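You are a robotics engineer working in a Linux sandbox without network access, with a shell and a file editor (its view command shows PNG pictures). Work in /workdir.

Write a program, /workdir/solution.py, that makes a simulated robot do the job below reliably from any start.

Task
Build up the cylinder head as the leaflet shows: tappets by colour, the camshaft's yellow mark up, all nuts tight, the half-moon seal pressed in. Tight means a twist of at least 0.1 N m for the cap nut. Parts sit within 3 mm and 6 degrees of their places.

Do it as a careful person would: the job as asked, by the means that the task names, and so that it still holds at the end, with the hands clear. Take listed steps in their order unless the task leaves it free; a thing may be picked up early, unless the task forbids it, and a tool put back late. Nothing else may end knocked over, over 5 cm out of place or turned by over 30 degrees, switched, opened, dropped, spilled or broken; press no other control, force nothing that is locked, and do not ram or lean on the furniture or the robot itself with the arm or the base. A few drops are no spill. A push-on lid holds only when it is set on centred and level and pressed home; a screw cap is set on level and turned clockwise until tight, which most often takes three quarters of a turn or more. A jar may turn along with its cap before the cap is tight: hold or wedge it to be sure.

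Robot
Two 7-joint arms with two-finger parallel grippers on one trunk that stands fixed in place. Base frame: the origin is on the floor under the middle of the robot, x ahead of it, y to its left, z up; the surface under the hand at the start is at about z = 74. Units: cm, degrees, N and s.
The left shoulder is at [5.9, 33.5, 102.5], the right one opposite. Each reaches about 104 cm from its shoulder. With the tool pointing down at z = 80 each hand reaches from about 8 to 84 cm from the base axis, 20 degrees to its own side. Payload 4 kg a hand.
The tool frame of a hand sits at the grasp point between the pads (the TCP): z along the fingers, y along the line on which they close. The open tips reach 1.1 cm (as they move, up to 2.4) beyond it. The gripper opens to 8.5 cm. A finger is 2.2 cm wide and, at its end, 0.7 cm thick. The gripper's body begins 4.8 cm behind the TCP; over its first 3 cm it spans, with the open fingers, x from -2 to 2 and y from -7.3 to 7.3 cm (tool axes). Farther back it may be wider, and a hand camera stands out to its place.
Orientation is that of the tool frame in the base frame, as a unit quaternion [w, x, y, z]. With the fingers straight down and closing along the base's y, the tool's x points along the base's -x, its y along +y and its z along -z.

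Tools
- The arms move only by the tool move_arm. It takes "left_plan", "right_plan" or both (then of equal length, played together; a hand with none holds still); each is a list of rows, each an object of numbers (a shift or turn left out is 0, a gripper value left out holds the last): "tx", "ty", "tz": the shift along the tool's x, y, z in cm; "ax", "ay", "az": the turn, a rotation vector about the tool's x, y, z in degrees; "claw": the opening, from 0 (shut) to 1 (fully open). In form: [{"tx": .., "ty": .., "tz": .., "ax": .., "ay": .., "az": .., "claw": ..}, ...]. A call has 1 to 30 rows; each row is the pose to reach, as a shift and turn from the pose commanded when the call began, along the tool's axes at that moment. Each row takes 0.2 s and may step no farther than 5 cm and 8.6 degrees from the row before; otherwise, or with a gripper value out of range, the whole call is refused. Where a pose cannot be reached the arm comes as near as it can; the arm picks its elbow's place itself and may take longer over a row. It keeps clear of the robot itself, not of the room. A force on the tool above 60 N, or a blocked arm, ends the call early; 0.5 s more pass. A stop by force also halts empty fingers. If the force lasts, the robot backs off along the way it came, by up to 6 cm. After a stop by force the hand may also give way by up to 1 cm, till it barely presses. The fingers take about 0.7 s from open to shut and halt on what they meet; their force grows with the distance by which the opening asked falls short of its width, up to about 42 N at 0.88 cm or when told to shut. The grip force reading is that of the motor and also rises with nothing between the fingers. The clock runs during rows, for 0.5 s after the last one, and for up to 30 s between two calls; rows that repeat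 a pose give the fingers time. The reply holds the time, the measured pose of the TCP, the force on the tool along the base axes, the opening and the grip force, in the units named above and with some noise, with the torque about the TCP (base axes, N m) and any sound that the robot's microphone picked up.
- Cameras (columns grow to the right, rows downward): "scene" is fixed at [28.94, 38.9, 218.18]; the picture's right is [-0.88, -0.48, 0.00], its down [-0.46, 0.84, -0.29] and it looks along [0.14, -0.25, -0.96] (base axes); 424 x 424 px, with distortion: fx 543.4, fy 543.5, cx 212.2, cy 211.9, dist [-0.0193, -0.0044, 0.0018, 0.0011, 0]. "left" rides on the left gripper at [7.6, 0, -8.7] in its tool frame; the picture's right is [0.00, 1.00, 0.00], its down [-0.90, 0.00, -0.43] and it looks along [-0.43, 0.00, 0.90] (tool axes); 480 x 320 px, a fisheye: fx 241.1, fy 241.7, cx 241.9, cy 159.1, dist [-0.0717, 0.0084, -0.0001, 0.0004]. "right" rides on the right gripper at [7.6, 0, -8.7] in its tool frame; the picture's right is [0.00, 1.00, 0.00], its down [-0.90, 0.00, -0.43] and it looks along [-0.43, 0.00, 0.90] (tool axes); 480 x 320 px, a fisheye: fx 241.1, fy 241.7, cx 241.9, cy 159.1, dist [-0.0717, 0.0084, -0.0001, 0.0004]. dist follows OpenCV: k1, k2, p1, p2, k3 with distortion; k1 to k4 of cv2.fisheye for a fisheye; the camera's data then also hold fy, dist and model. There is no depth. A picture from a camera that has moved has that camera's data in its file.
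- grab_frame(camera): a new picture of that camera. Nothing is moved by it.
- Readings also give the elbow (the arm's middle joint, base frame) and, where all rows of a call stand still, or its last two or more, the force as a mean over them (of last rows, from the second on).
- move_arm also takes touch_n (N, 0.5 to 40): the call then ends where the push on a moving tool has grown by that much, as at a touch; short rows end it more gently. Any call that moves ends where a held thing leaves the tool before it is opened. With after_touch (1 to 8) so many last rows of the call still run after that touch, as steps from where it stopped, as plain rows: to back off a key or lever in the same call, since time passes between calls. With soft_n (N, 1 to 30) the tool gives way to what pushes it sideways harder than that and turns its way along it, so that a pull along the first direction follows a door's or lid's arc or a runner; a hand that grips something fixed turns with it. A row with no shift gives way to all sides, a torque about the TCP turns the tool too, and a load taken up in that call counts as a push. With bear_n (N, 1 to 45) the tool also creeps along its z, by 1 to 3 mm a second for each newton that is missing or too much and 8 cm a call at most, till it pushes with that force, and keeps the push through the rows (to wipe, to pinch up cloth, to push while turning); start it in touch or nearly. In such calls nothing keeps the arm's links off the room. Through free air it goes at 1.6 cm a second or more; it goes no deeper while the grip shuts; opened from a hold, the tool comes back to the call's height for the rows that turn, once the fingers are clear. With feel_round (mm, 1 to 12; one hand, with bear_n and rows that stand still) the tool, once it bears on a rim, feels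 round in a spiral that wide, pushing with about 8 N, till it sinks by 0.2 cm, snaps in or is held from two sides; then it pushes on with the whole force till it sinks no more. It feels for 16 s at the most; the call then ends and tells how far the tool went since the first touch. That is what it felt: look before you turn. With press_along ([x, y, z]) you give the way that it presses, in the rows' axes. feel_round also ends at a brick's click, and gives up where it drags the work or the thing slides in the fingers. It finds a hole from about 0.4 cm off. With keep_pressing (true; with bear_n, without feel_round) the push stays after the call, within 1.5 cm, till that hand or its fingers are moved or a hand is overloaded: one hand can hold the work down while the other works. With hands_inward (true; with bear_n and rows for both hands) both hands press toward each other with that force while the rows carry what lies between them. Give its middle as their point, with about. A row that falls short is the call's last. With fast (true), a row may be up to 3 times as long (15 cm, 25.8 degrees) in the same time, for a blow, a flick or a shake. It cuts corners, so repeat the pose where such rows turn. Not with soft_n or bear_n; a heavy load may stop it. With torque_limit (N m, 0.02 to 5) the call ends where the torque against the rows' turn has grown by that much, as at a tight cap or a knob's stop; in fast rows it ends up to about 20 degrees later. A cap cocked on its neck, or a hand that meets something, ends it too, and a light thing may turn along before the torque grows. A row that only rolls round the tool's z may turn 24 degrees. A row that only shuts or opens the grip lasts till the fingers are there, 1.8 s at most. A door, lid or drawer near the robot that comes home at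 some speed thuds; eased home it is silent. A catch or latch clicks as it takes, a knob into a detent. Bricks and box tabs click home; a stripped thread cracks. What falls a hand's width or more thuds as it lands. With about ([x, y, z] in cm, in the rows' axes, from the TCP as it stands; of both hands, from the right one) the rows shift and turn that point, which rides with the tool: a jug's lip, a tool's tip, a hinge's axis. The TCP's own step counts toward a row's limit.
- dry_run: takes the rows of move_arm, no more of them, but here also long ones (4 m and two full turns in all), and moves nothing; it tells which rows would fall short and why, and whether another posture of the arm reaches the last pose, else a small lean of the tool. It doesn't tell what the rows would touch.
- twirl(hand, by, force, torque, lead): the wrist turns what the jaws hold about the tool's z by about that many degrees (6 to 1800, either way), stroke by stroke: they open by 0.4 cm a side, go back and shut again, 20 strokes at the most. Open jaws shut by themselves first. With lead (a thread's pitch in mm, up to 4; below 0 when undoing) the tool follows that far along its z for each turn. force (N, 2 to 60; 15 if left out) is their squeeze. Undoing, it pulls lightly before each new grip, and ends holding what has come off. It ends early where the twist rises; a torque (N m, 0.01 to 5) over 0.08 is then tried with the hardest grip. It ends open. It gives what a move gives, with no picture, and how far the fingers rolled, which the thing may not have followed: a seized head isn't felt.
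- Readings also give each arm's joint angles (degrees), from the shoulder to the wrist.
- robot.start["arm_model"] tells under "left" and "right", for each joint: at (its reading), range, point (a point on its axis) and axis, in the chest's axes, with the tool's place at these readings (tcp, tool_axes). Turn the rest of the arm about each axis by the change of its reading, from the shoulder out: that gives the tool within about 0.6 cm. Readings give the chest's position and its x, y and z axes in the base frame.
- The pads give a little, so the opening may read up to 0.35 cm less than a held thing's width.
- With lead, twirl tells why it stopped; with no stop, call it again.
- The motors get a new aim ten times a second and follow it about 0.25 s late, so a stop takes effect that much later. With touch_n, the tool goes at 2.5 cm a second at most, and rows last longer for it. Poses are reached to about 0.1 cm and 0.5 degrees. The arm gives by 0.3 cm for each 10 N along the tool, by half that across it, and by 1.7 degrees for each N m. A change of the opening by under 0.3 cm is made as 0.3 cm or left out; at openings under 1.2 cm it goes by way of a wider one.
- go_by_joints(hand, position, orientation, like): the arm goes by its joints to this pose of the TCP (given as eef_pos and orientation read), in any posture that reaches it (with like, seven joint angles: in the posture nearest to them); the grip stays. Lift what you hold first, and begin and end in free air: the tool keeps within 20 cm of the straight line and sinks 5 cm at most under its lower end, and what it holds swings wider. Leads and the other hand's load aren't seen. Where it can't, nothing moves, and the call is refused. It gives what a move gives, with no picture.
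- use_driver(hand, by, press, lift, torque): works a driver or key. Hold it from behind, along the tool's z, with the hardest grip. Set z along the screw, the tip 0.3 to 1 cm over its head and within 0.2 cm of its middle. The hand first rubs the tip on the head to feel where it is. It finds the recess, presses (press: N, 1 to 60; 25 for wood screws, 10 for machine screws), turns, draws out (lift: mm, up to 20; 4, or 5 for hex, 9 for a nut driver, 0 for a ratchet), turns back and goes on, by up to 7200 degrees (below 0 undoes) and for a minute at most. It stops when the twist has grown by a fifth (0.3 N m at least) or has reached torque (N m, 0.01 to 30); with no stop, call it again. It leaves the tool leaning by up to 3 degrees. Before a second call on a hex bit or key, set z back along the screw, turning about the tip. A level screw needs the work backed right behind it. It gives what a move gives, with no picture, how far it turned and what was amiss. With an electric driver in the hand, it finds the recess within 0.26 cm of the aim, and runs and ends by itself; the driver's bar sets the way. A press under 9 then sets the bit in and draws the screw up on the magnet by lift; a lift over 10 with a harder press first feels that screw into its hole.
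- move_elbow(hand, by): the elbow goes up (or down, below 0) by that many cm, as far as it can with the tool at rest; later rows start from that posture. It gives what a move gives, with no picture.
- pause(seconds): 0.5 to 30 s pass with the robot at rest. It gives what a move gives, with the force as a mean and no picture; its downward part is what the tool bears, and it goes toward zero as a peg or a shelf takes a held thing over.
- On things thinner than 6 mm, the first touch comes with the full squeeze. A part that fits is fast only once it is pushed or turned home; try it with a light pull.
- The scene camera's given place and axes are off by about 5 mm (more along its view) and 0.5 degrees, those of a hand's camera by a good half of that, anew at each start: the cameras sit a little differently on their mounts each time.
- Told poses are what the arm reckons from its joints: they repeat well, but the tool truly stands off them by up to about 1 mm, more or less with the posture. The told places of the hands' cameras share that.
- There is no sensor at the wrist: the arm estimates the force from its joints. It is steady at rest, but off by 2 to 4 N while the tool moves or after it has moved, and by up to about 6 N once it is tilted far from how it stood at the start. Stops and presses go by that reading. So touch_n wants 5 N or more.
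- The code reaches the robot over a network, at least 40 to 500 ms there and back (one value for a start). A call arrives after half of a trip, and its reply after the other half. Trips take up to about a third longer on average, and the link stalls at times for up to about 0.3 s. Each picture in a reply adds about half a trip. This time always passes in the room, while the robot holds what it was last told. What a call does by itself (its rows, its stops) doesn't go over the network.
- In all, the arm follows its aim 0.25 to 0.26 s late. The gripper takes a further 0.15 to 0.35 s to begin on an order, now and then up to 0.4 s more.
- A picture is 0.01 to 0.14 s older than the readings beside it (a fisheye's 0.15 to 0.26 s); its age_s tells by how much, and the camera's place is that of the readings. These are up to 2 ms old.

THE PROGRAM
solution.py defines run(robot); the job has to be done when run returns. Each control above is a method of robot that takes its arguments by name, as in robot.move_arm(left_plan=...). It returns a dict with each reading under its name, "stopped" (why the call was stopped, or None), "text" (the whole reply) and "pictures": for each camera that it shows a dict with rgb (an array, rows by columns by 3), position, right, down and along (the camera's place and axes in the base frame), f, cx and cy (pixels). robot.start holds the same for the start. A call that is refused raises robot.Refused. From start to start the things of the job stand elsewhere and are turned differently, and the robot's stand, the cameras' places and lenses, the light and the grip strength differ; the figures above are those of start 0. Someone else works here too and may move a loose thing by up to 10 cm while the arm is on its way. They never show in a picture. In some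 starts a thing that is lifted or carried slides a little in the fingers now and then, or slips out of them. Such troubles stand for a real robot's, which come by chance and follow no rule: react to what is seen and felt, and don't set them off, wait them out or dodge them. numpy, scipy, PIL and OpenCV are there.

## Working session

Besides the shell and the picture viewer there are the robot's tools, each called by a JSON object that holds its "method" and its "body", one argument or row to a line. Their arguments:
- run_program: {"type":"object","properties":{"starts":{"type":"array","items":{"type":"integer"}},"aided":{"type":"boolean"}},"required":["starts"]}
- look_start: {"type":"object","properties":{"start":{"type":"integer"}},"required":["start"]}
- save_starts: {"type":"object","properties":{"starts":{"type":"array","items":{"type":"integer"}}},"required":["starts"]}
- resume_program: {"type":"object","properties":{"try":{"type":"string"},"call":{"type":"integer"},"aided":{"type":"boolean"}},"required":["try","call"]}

Start 0 reads:
t: 0.0
left_eef_pos: [50.18, 20.88, 105.53]
left_orientation: [0.001, 0.0, 1.0, 0.0]
left_force: [0.0, 0.0, 0.0]
left_ft_torque: [0.0, 0.0, 0.0]
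left_opening: 8.52
left_gripper_force: 0.0
left_joint angles: [-10.2, 25.5, -40.3, 78.2, 16.4, 82.0, 150.5]
left_elbow: [23.39, 36.81, 140.6]
right_eef_pos: [41.44, -19.99, 113.46]
right_orientation: [0.001, 0.001, 1.0, 0.001]
right_force: [0.0, 0.0, 0.0]
right_ft_torque: [0.0, 0.0, 0.0]
right_opening: 8.52
right_gripper_force: 0.0
right_joint angles: [-23.7, 16.0, -59.5, 79.5, 13.7, 92.0, 145.7]
right_elbow: [15.81, -38.21, 143.11]
chest position: [-0.0, -0.02, 102.48]
chest axes: [[1.0, -0.0003, 0.0], [0.0003, 1.0, 0.0], [0.0, 0.0, 1.0]]
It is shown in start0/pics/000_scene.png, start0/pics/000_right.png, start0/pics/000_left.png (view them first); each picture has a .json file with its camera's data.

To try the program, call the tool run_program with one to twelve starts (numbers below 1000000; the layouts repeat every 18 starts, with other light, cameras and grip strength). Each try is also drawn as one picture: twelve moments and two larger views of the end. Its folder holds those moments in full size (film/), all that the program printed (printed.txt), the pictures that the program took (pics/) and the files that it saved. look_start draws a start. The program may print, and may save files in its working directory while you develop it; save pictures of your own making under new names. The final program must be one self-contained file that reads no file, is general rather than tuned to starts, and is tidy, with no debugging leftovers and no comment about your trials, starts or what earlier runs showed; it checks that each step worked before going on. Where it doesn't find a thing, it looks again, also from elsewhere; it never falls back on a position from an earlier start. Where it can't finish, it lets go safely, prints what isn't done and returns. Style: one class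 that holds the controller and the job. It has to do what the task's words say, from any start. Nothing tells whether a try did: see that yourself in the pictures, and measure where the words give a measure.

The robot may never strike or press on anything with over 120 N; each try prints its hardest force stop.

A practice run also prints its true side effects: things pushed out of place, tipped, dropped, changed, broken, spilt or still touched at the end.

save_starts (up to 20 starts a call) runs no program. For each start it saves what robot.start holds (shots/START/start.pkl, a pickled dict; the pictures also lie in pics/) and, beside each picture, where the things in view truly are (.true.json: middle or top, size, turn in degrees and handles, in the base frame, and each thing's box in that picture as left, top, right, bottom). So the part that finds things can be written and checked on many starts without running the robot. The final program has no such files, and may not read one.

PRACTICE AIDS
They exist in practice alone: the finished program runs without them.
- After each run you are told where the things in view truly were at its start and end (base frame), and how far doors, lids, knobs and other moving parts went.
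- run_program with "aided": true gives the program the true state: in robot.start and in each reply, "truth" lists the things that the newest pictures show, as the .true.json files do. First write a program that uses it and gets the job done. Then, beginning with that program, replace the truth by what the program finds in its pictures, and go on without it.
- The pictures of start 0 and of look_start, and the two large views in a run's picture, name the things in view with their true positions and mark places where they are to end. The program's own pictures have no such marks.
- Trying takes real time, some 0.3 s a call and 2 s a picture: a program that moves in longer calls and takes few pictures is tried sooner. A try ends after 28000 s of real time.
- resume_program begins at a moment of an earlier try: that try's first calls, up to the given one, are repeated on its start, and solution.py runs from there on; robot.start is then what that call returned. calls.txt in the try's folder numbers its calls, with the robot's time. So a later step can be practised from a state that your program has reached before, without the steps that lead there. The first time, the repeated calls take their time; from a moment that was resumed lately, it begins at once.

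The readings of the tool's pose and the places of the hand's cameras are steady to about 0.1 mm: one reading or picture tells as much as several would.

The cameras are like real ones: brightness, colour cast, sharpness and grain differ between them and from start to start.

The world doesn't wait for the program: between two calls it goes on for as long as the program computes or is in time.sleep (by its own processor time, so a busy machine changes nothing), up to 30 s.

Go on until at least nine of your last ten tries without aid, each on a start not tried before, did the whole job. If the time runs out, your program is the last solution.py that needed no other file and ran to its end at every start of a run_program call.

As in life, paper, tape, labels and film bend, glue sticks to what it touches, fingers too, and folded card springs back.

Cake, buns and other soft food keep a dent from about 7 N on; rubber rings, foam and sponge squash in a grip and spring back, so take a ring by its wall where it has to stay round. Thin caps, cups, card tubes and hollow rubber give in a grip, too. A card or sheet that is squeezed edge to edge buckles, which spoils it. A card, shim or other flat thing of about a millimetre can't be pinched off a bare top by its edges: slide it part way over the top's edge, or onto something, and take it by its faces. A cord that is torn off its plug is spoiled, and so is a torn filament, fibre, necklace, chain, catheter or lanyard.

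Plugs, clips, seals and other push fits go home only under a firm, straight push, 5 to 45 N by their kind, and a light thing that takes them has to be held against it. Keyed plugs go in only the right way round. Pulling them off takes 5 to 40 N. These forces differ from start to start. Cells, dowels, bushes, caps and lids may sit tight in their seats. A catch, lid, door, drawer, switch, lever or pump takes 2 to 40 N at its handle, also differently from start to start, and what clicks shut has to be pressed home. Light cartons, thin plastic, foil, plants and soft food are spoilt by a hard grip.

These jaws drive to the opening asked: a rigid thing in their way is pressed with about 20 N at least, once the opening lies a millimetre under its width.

```bash
cd /workdir; ls -laR . | head -50; cat start0/pics/*.json; nproc; python3 -c "import cv2,scipy,numpy;print(cv2.__version__,scipy.__version__,numpy.__version__)"
```

```text
.:
total 16
drwxr-xr-x  4 agent agent 4096 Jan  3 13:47 .
drwxr-xr-x 22 root  root  4096 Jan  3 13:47 ..
drwxr-xr-x  2 agent agent 4096 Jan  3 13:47 pics
drwxr-xr-x  3 agent agent 4096 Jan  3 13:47 start0

./pics:
total 8
drwxr-xr-x 2 agent agent 4096 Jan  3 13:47 .
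drwxr-xr-x 4 agent agent 4096 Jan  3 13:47 ..

./start0:
total 12
drwxr-xr-x 3 agent agent 4096 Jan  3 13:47 .
drwxr-xr-x 4 agent agent 4096 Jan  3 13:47 ..
drwxr-xr-x 2 agent agent 4096 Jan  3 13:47 pics

./start0/pics:
total 736
drwxr-xr-x 2 agent agent   4096 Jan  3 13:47 .
drwxr-xr-x 3 agent agent   4096 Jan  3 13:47 ..
-rw-r--r-- 1 agent agent    271 Jan  1  1970 000_left.json
-rw-r--r-- 1 agent agent 244950 Jan  1  1970 000_left.png
-rw-r--r-- 1 agent agent    270 Jan  1  1970 000_right.json
-rw-r--r-- 1 agent agent 217372 Jan  1  1970 000_right.png
-rw-r--r-- 1 agent agent    273 Jan  1  1970 000_scene.json
-rw-r--r-- 1 agent agent 264024 Jan  1  1970 000_scene.png
{"position": [42.59, 20.87, 114.16], "right": [-0.0011, 1.0, -0.0002], "down": [0.9022, 0.0011, 0.4312], "along": [0.4312, 0.0003, -0.9022], "f": 241.1, "cx": 241.9, "cy": 159.1, "fy": 241.7, "dist": [-0.0717, 0.0084, -0.0001, 0.0004], "model": "fisheye", "age_s": 0.247}{"position": [33.8, -19.98, 121.9], "right": [-0.0002, 1.0, 0.0015], "down": [0.9022, -0.0005, 0.4313], "along": [0.4313, 0.0015, -0.9022], "f": 241.1, "cx": 241.9, "cy": 159.1, "fy": 241.7, "dist": [-0.0717, 0.0084, -0.0001, 0.0004], "model": "fisheye", "age_s": 0.167}{"position": [28.94, 38.9, 218.18], "right": [-0.8795, -0.4759, 0.0], "down": [-0.4559, 0.8426, -0.2867], "along": [0.1364, -0.2521, -0.958], "f": 543.4, "cx": 212.2, "cy": 211.9, "fy": 543.5, "dist": [-0.0193, -0.0044, 0.0018, 0.0011, 0], "model": "radial", "age_s": 0.04}2
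4.12.0 1.16.1 2.3.5
```

View /workdir/start0/pics/000_scene.png

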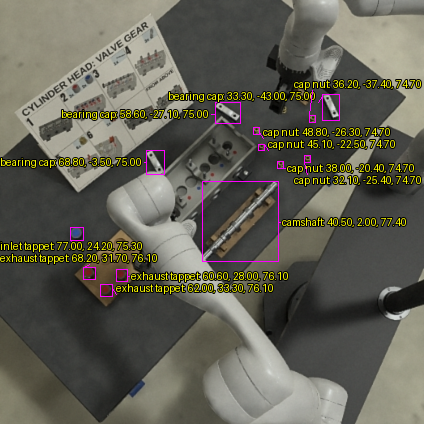

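View /workdir/start0/pics/000_right.png

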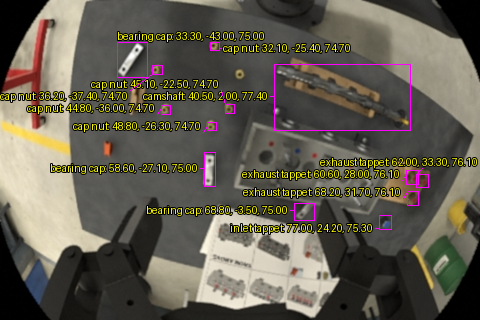

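View /workdir/start0/pics/000_left.png

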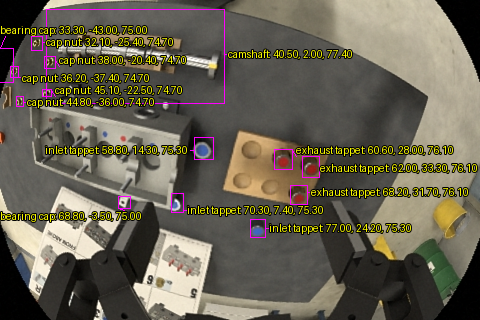

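{"method": "save_starts", "body": {
  "starts": [0,1,2,3,4,5,6,7,8,9,10,11,12,13,14,15,16,17]
}}

```text
shots/0: start.pkl, pics/000_scene.true.json, pics/000_right.true.json, pics/000_left.true.json
shots/1: start.pkl, pics/000_scene.true.json, pics/000_right.true.json, pics/000_left.true.json
shots/2: start.pkl, pics/000_scene.true.json, pics/000_right.true.json, pics/000_left.true.json
shots/3: start.pkl, pics/000_scene.true.json, pics/000_right.true.json, pics/000_left.true.json
shots/4: start.pkl, pics/000_scene.true.json, pics/000_right.true.json, pics/000_left.true.json
shots/5: start.pkl, pics/000_scene.true.json, pics/000_right.true.json, pics/000_left.true.json
shots/6: start.pkl, pics/000_scene.true.json, pics/000_right.true.json, pics/000_left.true.json
shots/7: start.pkl, pics/000_scene.true.json, pics/000_right.true.json, pics/000_left.true.json
shots/8: start.pkl, pics/000_scene.true.json, pics/000_right.true.json, pics/000_left.true.json
shots/9: start.pkl, pics/000_scene.true.json, pics/000_right.true.json, pics/000_left.true.json
shots/10: start.pkl, pics/000_scene.true.json, pics/000_right.true.json, pics/000_left.true.json
shots/11: start.pkl, pics/000_scene.true.json, pics/000_right.true.json, pics/000_left.true.json
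shots/12: start.pkl, pics/000_scene.true.json, pics/000_right.true.json, pics/000_left.true.json
shots/13: start.pkl, pics/000_scene.true.json, pics/000_right.true.json, pics/000_left.true.json
shots/14: start.pkl, pics/000_scene.true.json, pics/000_right.true.json, pics/000_left.true.json
shots/15: start.pkl, pics/000_scene.true.json, pics/000_right.true.json, pics/000_left.true.json
shots/16: start.pkl, pics/000_scene.true.json, pics/000_right.true.json, pics/000_left.true.json
shots/17: start.pkl, pics/000_scene.true.json, pics/000_right.true.json, pics/000_left.true.json
```

```bash
cd /workdir; ls -R shots/0; for c in scene left right; do cat shots/0/pics/000_$c.true.json; echo; done; python3 -c "
import pickle
d=pickle.load(open('shots/0/start.pkl','rb'))
for k,v in d.items():
    if k=='pictures':
        for c,p in v.items(): print(c,{a:(b if a!='rgb' else b.shape) for a,b in p.items()})
    else: print(k,repr(v))
"
```

```text
shots/0:
pics
start.pkl

shots/0/pics:
000_left.json
000_left.png
000_left.true.json
000_right.json
000_right.png
000_right.true.json
000_scene.json
000_scene.png
000_scene.true.json
{"time_s": 0.0, "things": [{"name": "inlet tappet", "centre": [77.0, 24.2, 75.3], "size": [3.0, 3.0, 2.6], "yaw": -68.0, "tilt": 0, "foot_top_z": [74.0, 76.6], "box": [70, 227, 83, 240]}, {"name": "exhaust tappet", "centre": [62.0, 33.3, 76.1], "size": [2.7, 2.7, 2.6], "yaw": -105.0, "tilt": 0, "foot_top_z": [74.8, 77.4], "box": [100, 284, 112, 296]}, {"name": "inlet tappet", "centre": [58.8, 14.3, 75.3], "size": [3.0, 3.0, 2.6], "yaw": 28.0, "tilt": 0, "foot_top_z": [74.0, 76.6]}, {"name": "exhaust tappet", "centre": [68.2, 31.7, 76.1], "size": [2.7, 2.7, 2.6], "yaw": -105.0, "tilt": 0, "foot_top_z": [74.8, 77.4], "box": [83, 267, 95, 279]}, {"name": "inlet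 tappet", "centre": [70.3, 7.4, 75.3], "size": [3.0, 3.0, 2.6], "yaw": -164.0, "tilt": 0, "foot_top_z": [74.0, 76.6]}, {"name": "exhaust tappet", "centre": [60.6, 28.0, 76.1], "size": [2.7, 2.7, 2.6], "yaw": -105.0, "tilt": 0, "foot_top_z": [74.8, 77.4], "box": [116, 269, 127, 281]}, {"name": "camshaft", "centre": [40.5, 2.0, 77.4], "size": [32.0, 4.8, 4.8], "yaw": -105.0, "tilt": 0, "foot_top_z": [75.0, 79.8], "box": [202, 181, 278, 261]}, {"name": "bearing cap", "centre": [58.6, -27.1, 75.0], "size": [1.8, 7.4, 2.0], "yaw": -97.0, "tilt": 0, "foot_top_z": [74.0, 76.0], "box": [215, 102, 240, 123]}, {"name": "bearing cap", "centre": [33.3, -43.0, 75.0], "size": [1.8, 7.4, 2.0], "yaw": -132.0, "tilt": 0, "foot_top_z": [74.0, 76.0], "box": [322, 94, 339, 120]}, {"name": "bearing cap", "centre": [68.8, -3.5, 75.0], "size": [1.8, 7.4, 2.0], "yaw": -122.0, "tilt": 0, "foot_top_z": [74.0, 76.0], "box": [146, 150, 164, 174]}, {"name": "cap nut", "centre": [48.8, -26.3, 74.7], "size": [1.8, 1.8, 1.4], "yaw": 10.0, "tilt": 0, "foot_top_z": [74.0, 75.4], "box": [253, 127, 259, 134]}, {"name": "cap nut", "centre": [45.1, -22.5, 74.7], "size": [1.8, 1.8, 1.4], "yaw": -130.0, "tilt": 0, "foot_top_z": [74.0, 75.4], "box": [258, 144, 264, 150]}, {"name": "cap nut", "centre": [38.0, -20.4, 74.7], "size": [1.8, 1.8, 1.4], "yaw": -19.0, "tilt": 0, "foot_top_z": [74.0, 75.4], "box": [277, 161, 283, 168]}, {"name": "cap nut", "centre": [32.1, -25.4, 74.7], "size": [1.8, 1.8, 1.4], "yaw": -49.0, "tilt": 0, "foot_top_z": [74.0, 75.4], "box": [304, 155, 310, 162]}, {"name": "cap nut", "centre": [44.8, -36.0, 74.7], "size": [1.8, 1.8, 1.4], "yaw": 22.0, "tilt": 0, "foot_top_z": [74.0, 75.4]}, {"name": "cap nut", "centre": [36.2, -37.4, 74.7], "size": [1.8, 1.8, 1.4], "yaw": 58.0, "tilt": 0, "foot_top_z":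 [74.0, 75.4], "box": [309, 115, 315, 122]}]}
{"time_s": 0.0, "things": [{"name": "inlet tappet", "centre": [77.0, 24.2, 75.3], "size": [3.0, 3.0, 2.6], "yaw": -68.0, "tilt": 0, "foot_top_z": [74.0, 76.6], "box": [250, 219, 265, 237]}, {"name": "exhaust tappet", "centre": [62.0, 33.3, 76.1], "size": [2.7, 2.7, 2.6], "yaw": -105.0, "tilt": 0, "foot_top_z": [74.8, 77.4], "box": [302, 156, 319, 177]}, {"name": "inlet tappet", "centre": [58.8, 14.3, 75.3], "size": [3.0, 3.0, 2.6], "yaw": 28.0, "tilt": 0, "foot_top_z": [74.0, 76.6], "box": [194, 137, 213, 159]}, {"name": "exhaust tappet", "centre": [68.2, 31.7, 76.1], "size": [2.7, 2.7, 2.6], "yaw": -105.0, "tilt": 0, "foot_top_z": [74.8, 77.4], "box": [290, 185, 307, 204]}, {"name": "inlet tappet", "centre": [70.3, 7.4, 75.3], "size": [3.0, 3.0, 2.6], "yaw": -164.0, "tilt": 0, "foot_top_z": [74.0, 76.6], "box": [171, 193, 183, 212]}, {"name": "exhaust tappet", "centre": [60.6, 28.0, 76.1], "size": [2.7, 2.7, 2.6], "yaw": -105.0, "tilt": 0, "foot_top_z": [74.8, 77.4], "box": [274, 149, 292, 169]}, {"name": "camshaft", "centre": [40.5, 2.0, 77.4], "size": [32.0, 4.8, 4.8], "yaw": -105.0, "tilt": 0, "foot_top_z": [75.0, 79.8], "box": [46, 9, 224, 103]}, {"name": "bearing cap", "centre": [58.6, -27.1, 75.0], "size": [1.8, 7.4, 2.0], "yaw": -97.0, "tilt": 0, "foot_top_z": [74.0, 76.0]}, {"name": "bearing cap", "centre": [33.3, -43.0, 75.0], "size": [1.8, 7.4, 2.0], "yaw": -132.0, "tilt": 0, "foot_top_z": [74.0, 76.0], "box": [-2, 48, 13, 82]}, {"name": "bearing cap", "centre": [68.8, -3.5, 75.0], "size": [1.8, 7.4, 2.0], "yaw": -122.0, "tilt": 0, "foot_top_z": [74.0, 76.0], "box": [118, 196, 130, 208]}, {"name": "cap nut", "centre": [48.8, -26.3, 74.7], "size": [1.8, 1.8, 1.4], "yaw": 10.0, "tilt": 0, "foot_top_z": [74.0, 75.4]},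 {"name": "cap nut", "centre": [45.1, -22.5, 74.7], "size": [1.8, 1.8, 1.4], "yaw": -130.0, "tilt": 0, "foot_top_z": [74.0, 75.4], "box": [42, 89, 51, 96]}, {"name": "cap nut", "centre": [38.0, -20.4, 74.7], "size": [1.8, 1.8, 1.4], "yaw": -19.0, "tilt": 0, "foot_top_z": [74.0, 75.4], "box": [44, 56, 55, 68]}, {"name": "cap nut", "centre": [32.1, -25.4, 74.7], "size": [1.8, 1.8, 1.4], "yaw": -49.0, "tilt": 0, "foot_top_z": [74.0, 75.4], "box": [31, 36, 42, 50]}, {"name": "cap nut", "centre": [44.8, -36.0, 74.7], "size": [1.8, 1.8, 1.4], "yaw": 22.0, "tilt": 0, "foot_top_z": [74.0, 75.4], "box": [16, 96, 23, 106]}, {"name": "cap nut", "centre": [36.2, -37.4, 74.7], "size": [1.8, 1.8, 1.4], "yaw": 58.0, "tilt": 0, "foot_top_z": [74.0, 75.4], "box": [10, 66, 18, 77]}]}
{"time_s": 0.0, "things": [{"name": "inlet tappet", "centre": [77.0, 24.2, 75.3], "size": [3.0, 3.0, 2.6], "yaw": -68.0, "tilt": 0, "foot_top_z": [74.0, 76.6], "box": [379, 215, 391, 229]}, {"name": "exhaust tappet", "centre": [62.0, 33.3, 76.1], "size": [2.7, 2.7, 2.6], "yaw": -105.0, "tilt": 0, "foot_top_z": [74.8, 77.4], "box": [416, 174, 428, 187]}, {"name": "inlet tappet", "centre": [58.8, 14.3, 75.3], "size": [3.0, 3.0, 2.6], "yaw": 28.0, "tilt": 0, "foot_top_z": [74.0, 76.6]}, {"name": "exhaust tappet", "centre": [68.2, 31.7, 76.1], "size": [2.7, 2.7, 2.6], "yaw": -105.0, "tilt": 0, "foot_top_z": [74.8, 77.4], "box": [407, 191, 418, 205]}, {"name": "inlet tappet", "centre": [70.3, 7.4, 75.3], "size": [3.0, 3.0, 2.6], "yaw": -164.0, "tilt": 0, "foot_top_z": [74.0, 76.6]}, {"name": "exhaust tappet", "centre": [60.6, 28.0, 76.1], "size": [2.7, 2.7, 2.6], "yaw": -105.0, "tilt": 0, "foot_top_z": [74.8, 77.4], "box": [406, 170, 418, 184]}, {"name": "camshaft", "centre": [40.5, 2.0, 77.4], "size": [32.0, 4.8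, 4.8], "yaw": -105.0, "tilt": 0, "foot_top_z": [75.0, 79.8], "box": [274, 64, 410, 130]}, {"name": "bearing cap", "centre": [58.6, -27.1, 75.0], "size": [1.8, 7.4, 2.0], "yaw": -97.0, "tilt": 0, "foot_top_z": [74.0, 76.0], "box": [204, 152, 215, 186]}, {"name": "bearing cap", "centre": [33.3, -43.0, 75.0], "size": [1.8, 7.4, 2.0], "yaw": -132.0, "tilt": 0, "foot_top_z": [74.0, 76.0], "box": [117, 42, 147, 77]}, {"name": "bearing cap", "centre": [68.8, -3.5, 75.0], "size": [1.8, 7.4, 2.0], "yaw": -122.0, "tilt": 0, "foot_top_z": [74.0, 76.0], "box": [294, 203, 314, 220]}, {"name": "cap nut", "centre": [48.8, -26.3, 74.7], "size": [1.8, 1.8, 1.4], "yaw": 10.0, "tilt": 0, "foot_top_z": [74.0, 75.4], "box": [207, 122, 216, 130]}, {"name": "cap nut", "centre": [45.1, -22.5, 74.7], "size": [1.8, 1.8, 1.4], "yaw": -130.0, "tilt": 0, "foot_top_z": [74.0, 75.4], "box": [225, 104, 234, 113]}, {"name": "cap nut", "centre": [38.0, -20.4, 74.7], "size": [1.8, 1.8, 1.4], "yaw": -19.0, "tilt": 0, "foot_top_z": [74.0, 75.4]}, {"name": "cap nut", "centre": [32.1, -25.4, 74.7], "size": [1.8, 1.8, 1.4], "yaw": -49.0, "tilt": 0, "foot_top_z": [74.0, 75.4], "box": [210, 42, 219, 50]}, {"name": "cap nut", "centre": [44.8, -36.0, 74.7], "size": [1.8, 1.8, 1.4], "yaw": 22.0, "tilt": 0, "foot_top_z": [74.0, 75.4], "box": [161, 105, 170, 114]}, {"name": "cap nut", "centre": [36.2, -37.4, 74.7], "size": [1.8, 1.8, 1.4], "yaw": 58.0, "tilt": 0, "foot_top_z": [74.0, 75.4], "box": [152, 65, 162, 74]}]}
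stopped None
text 't: 0.0\nleft_eef_pos: [50.18, 20.88, 105.53]\nleft_orientation: [0.001, 0.0, 1.0, 0.0]\nleft_force: [0.0, 0.0, 0.0]\nleft_ft_torque: [0.0, 0.0, 0.0]\nleft_opening: 8.52\nleft_gripper_force: 0.0\nleft_joint angles: [-10.2, 25.5, -40.3, 78.2, 16.4, 82.0, 150.5]\nleft_elbow: [23.39, 36.81, 140.6]\nright_eef_pos: [41.44, -19.99, 113.46]\nright_orientation: [0.001, 0.001, 1.0, 0.001]\nright_force: [0.0, 0.0, 0.0]\nright_ft_torque: [0.0, 0.0, 0.0]\nright_opening: 8.52\nright_gripper_force: 0.0\nright_joint angles: [-23.7, 16.0, -59.5, 79.5, 13.7, 92.0, 145.7]\nright_elbow: [15.81, -38.21, 143.11]\nchest position: [-0.0, -0.02, 102.48]\nchest axes: [[1.0, -0.0003, 0.0], [0.0003, 1.0, 0.0], [0.0, 0.0, 1.0]]'
t 0.0
left_eef_pos [50.18, 20.88, 105.53]
left_orientation [0.001, 0.0, 1.0, 0.0]
left_force [0.0, 0.0, 0.0]
left_ft_torque [0.0, 0.0, 0.0]
left_opening 8.52
left_gripper_force 0.0
left_joint angles [-10.2, 25.5, -40.3, 78.2, 16.4, 82.0, 150.5]
left_elbow [23.39, 36.81, 140.6]
right_eef_pos [41.44, -19.99, 113.46]
right_orientation [0.001, 0.001, 1.0, 0.001]
right_force [0.0, 0.0, 0.0]
right_ft_torque [0.0, 0.0, 0.0]
right_opening 8.52
right_gripper_force 0.0
right_joint angles [-23.7, 16.0, -59.5, 79.5, 13.7, 92.0, 145.7]
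right_elbow [15.81, -38.21, 143.11]
chest position [-0.0, -0.02, 102.48]
chest axes [[1.0, -0.0003, 0.0], [0.0003, 1.0, 0.0], [0.0, 0.0, 1.0]]
scene {'position': array([ 28.94,  38.9 , 218.18]), 'right': array([-0.8795, -0.4759,  0.    ]), 'down': array([-0.4559,  0.8426, -0.2867]), 'along': array([ 0.1364, -0.2521, -0.958 ]), 'f': 543.4, 'cx': 212.2, 'cy': 211.9, 'fy': 543.5, 'dist': array([-0.0193, -0.0044,  0.0018,  0.0011,  0.    ]), 'model': 'radial', 'age_s': 0.04, 'rgb': (424, 424, 3)}
right {'position': array([ 33.8 , -19.98, 121.9 ]), 'right': array([-2.0e-04,  1.0e+00,  1.5e-03]), 'down': array([ 9.022e-01, -5.000e-04,  4.313e-01]), 'along': array([ 0.4313,  0.0015, -0.9022]), 'f': 241.1, 'cx': 241.9, 'cy': 159.1, 'fy': 241.7, 'dist': array([-0.0717,  0.0084, -0.0001,  0.0004]), 'model': 'fisheye', 'age_s': 0.167, 'rgb': (320, 480, 3)}
left {'position': array([ 42.59,  20.87, 114.16]), 'right': array([-1.1e-03,  1.0e+00, -2.0e-04]), 'down': array([0.9022, 0.0011, 0.4312]), 'along': array([ 4.312e-01,  3.000e-04, -9.022e-01]), 'f': 241.1, 'cx': 241.9, 'cy': 159.1, 'fy': 241.7, 'dist': array([-0.0717,  0.0084, -0.0001,  0.0004]), 'model': 'fisheye', 'age_s': 0.247, 'rgb': (320, 480, 3)}
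arm_model {'left': {'at': [-10.24, 25.55, -40.33, 78.22, 16.36, 82.01, 150.45], 'range': [[-175.0, 175.0], [-126.0, 126.0], [-175.0, 175.0], [2.0, 145.0], [-175.0, 175.0], [-117.0, 117.0], [-175.0, 175.0]], 'point': [[6.0, 33.0, -12.84], [5.9, 33.53, 0.0], [14.72, 35.77, 18.98], [23.37, 36.84, 38.14], [41.05, 26.12, 35.45], [50.17, 20.93, 33.99], [50.18, 20.91, 17.24]], 'axis': [[0.0, 0.0, -1.0], [-0.1778, 0.9841, 0.0], [0.4244, 0.0767, 0.9022], [0.4391, 0.854, -0.2791], [0.8619, -0.4881, -0.1377], [0.4928, 0.8702, -0.0001], [0.001, -0.0007, -1.0]], 'slides': [False, False, False, False, False, False, False], 'tcp': [50.2, 20.9, 3.04], 'tool_axes': [[-1.0, -0.0004, -0.001], [-0.0004, 1.0, -0.0007], [0.001, -0.0007, -1.0]]}, 'right': {'at': [-23.71, 16.0, -59.47, 79.52, 13.72, 92.02, 145.71], 'range': [[-175.0, 175.0], [-126.0, 126.0], [-175.0, 175.0], [2.0, 145.0], [-175.0, 175.0], [-117.0, 117.0], [-175.0, 175.0]], 'point': [[6.0, -33.0, -12.84], [5.78, -33.49, 0.0], [10.84, -36.41, 20.22], [15.79, -38.23, 40.6], [32.66, -26.0, 41.52], [41.4, -20.03, 41.92], [41.41, -19.99, 25.17]], 'axis': [[0.0, 0.0, 1.0], [0.402, 0.9156, 0.0], [-0.2524, 0.1108, -0.9613], [-0.554, 0.798, 0.2374], [-0.826, -0.5624, -0.0371], [-0.5628, 0.8266, 0.0004], [-0.0013, -0.0014, 1.0]], 'slides': [False, False, False, False, False, False, False], 'tcp': [41.43, -19.97, 10.97], 'tool_axes': [[-1.0, 0.0006, -0.0013], [0.0006, 1.0, 0.0014], [0.0013, 0.0014, -1.0]]}}
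```

```bash
cd /workdir; mkdir -p v; cat > mont.py <<'E'
import sys,cv2,numpy as np
def mont(files,out,cols,s=1):
    ims=[cv2.imread(f) if isinstance(f,str) else f for f in files]
    ims=[cv2.resize(i,None,fx=s,fy=s,interpolation=cv2.INTER_CUBIC) for i in ims]
    h=max(i.shape[0] for i in ims);w=max(i.shape[1] for i in ims)
    rows=(len(ims)+cols-1)//cols
    M=np.zeros((rows*h,cols*w,3),np.uint8)
    for k,i in enumerate(ims):
        M[k//cols*h:k//cols*h+i.shape[0],k%cols*w:k%cols*w+i.shape[1]]=i
    cv2.imwrite(out,M)
if __name__=='__main__':
    mont(sys.argv[4:],sys.argv[1],int(sys.argv[2]),float(sys.argv[3]))
E
python3 mont.py v/a.png 1 3 shots/0/pics/000_scene.png
python3 mont.py v/b.png 1 2.5 shots/0/pics/000_left.png shots/0/pics/000_right.png
python3 mont.py v/c.png 3 1.3 shots/{1,2,3,4,5,6,7,8,9}/pics/000_scene.png
python3 mont.py v/d.png 3 1.3 shots/{10,11,12,13,14,15,16,17}/pics/000_scene.png
```

```text
(no output)
```

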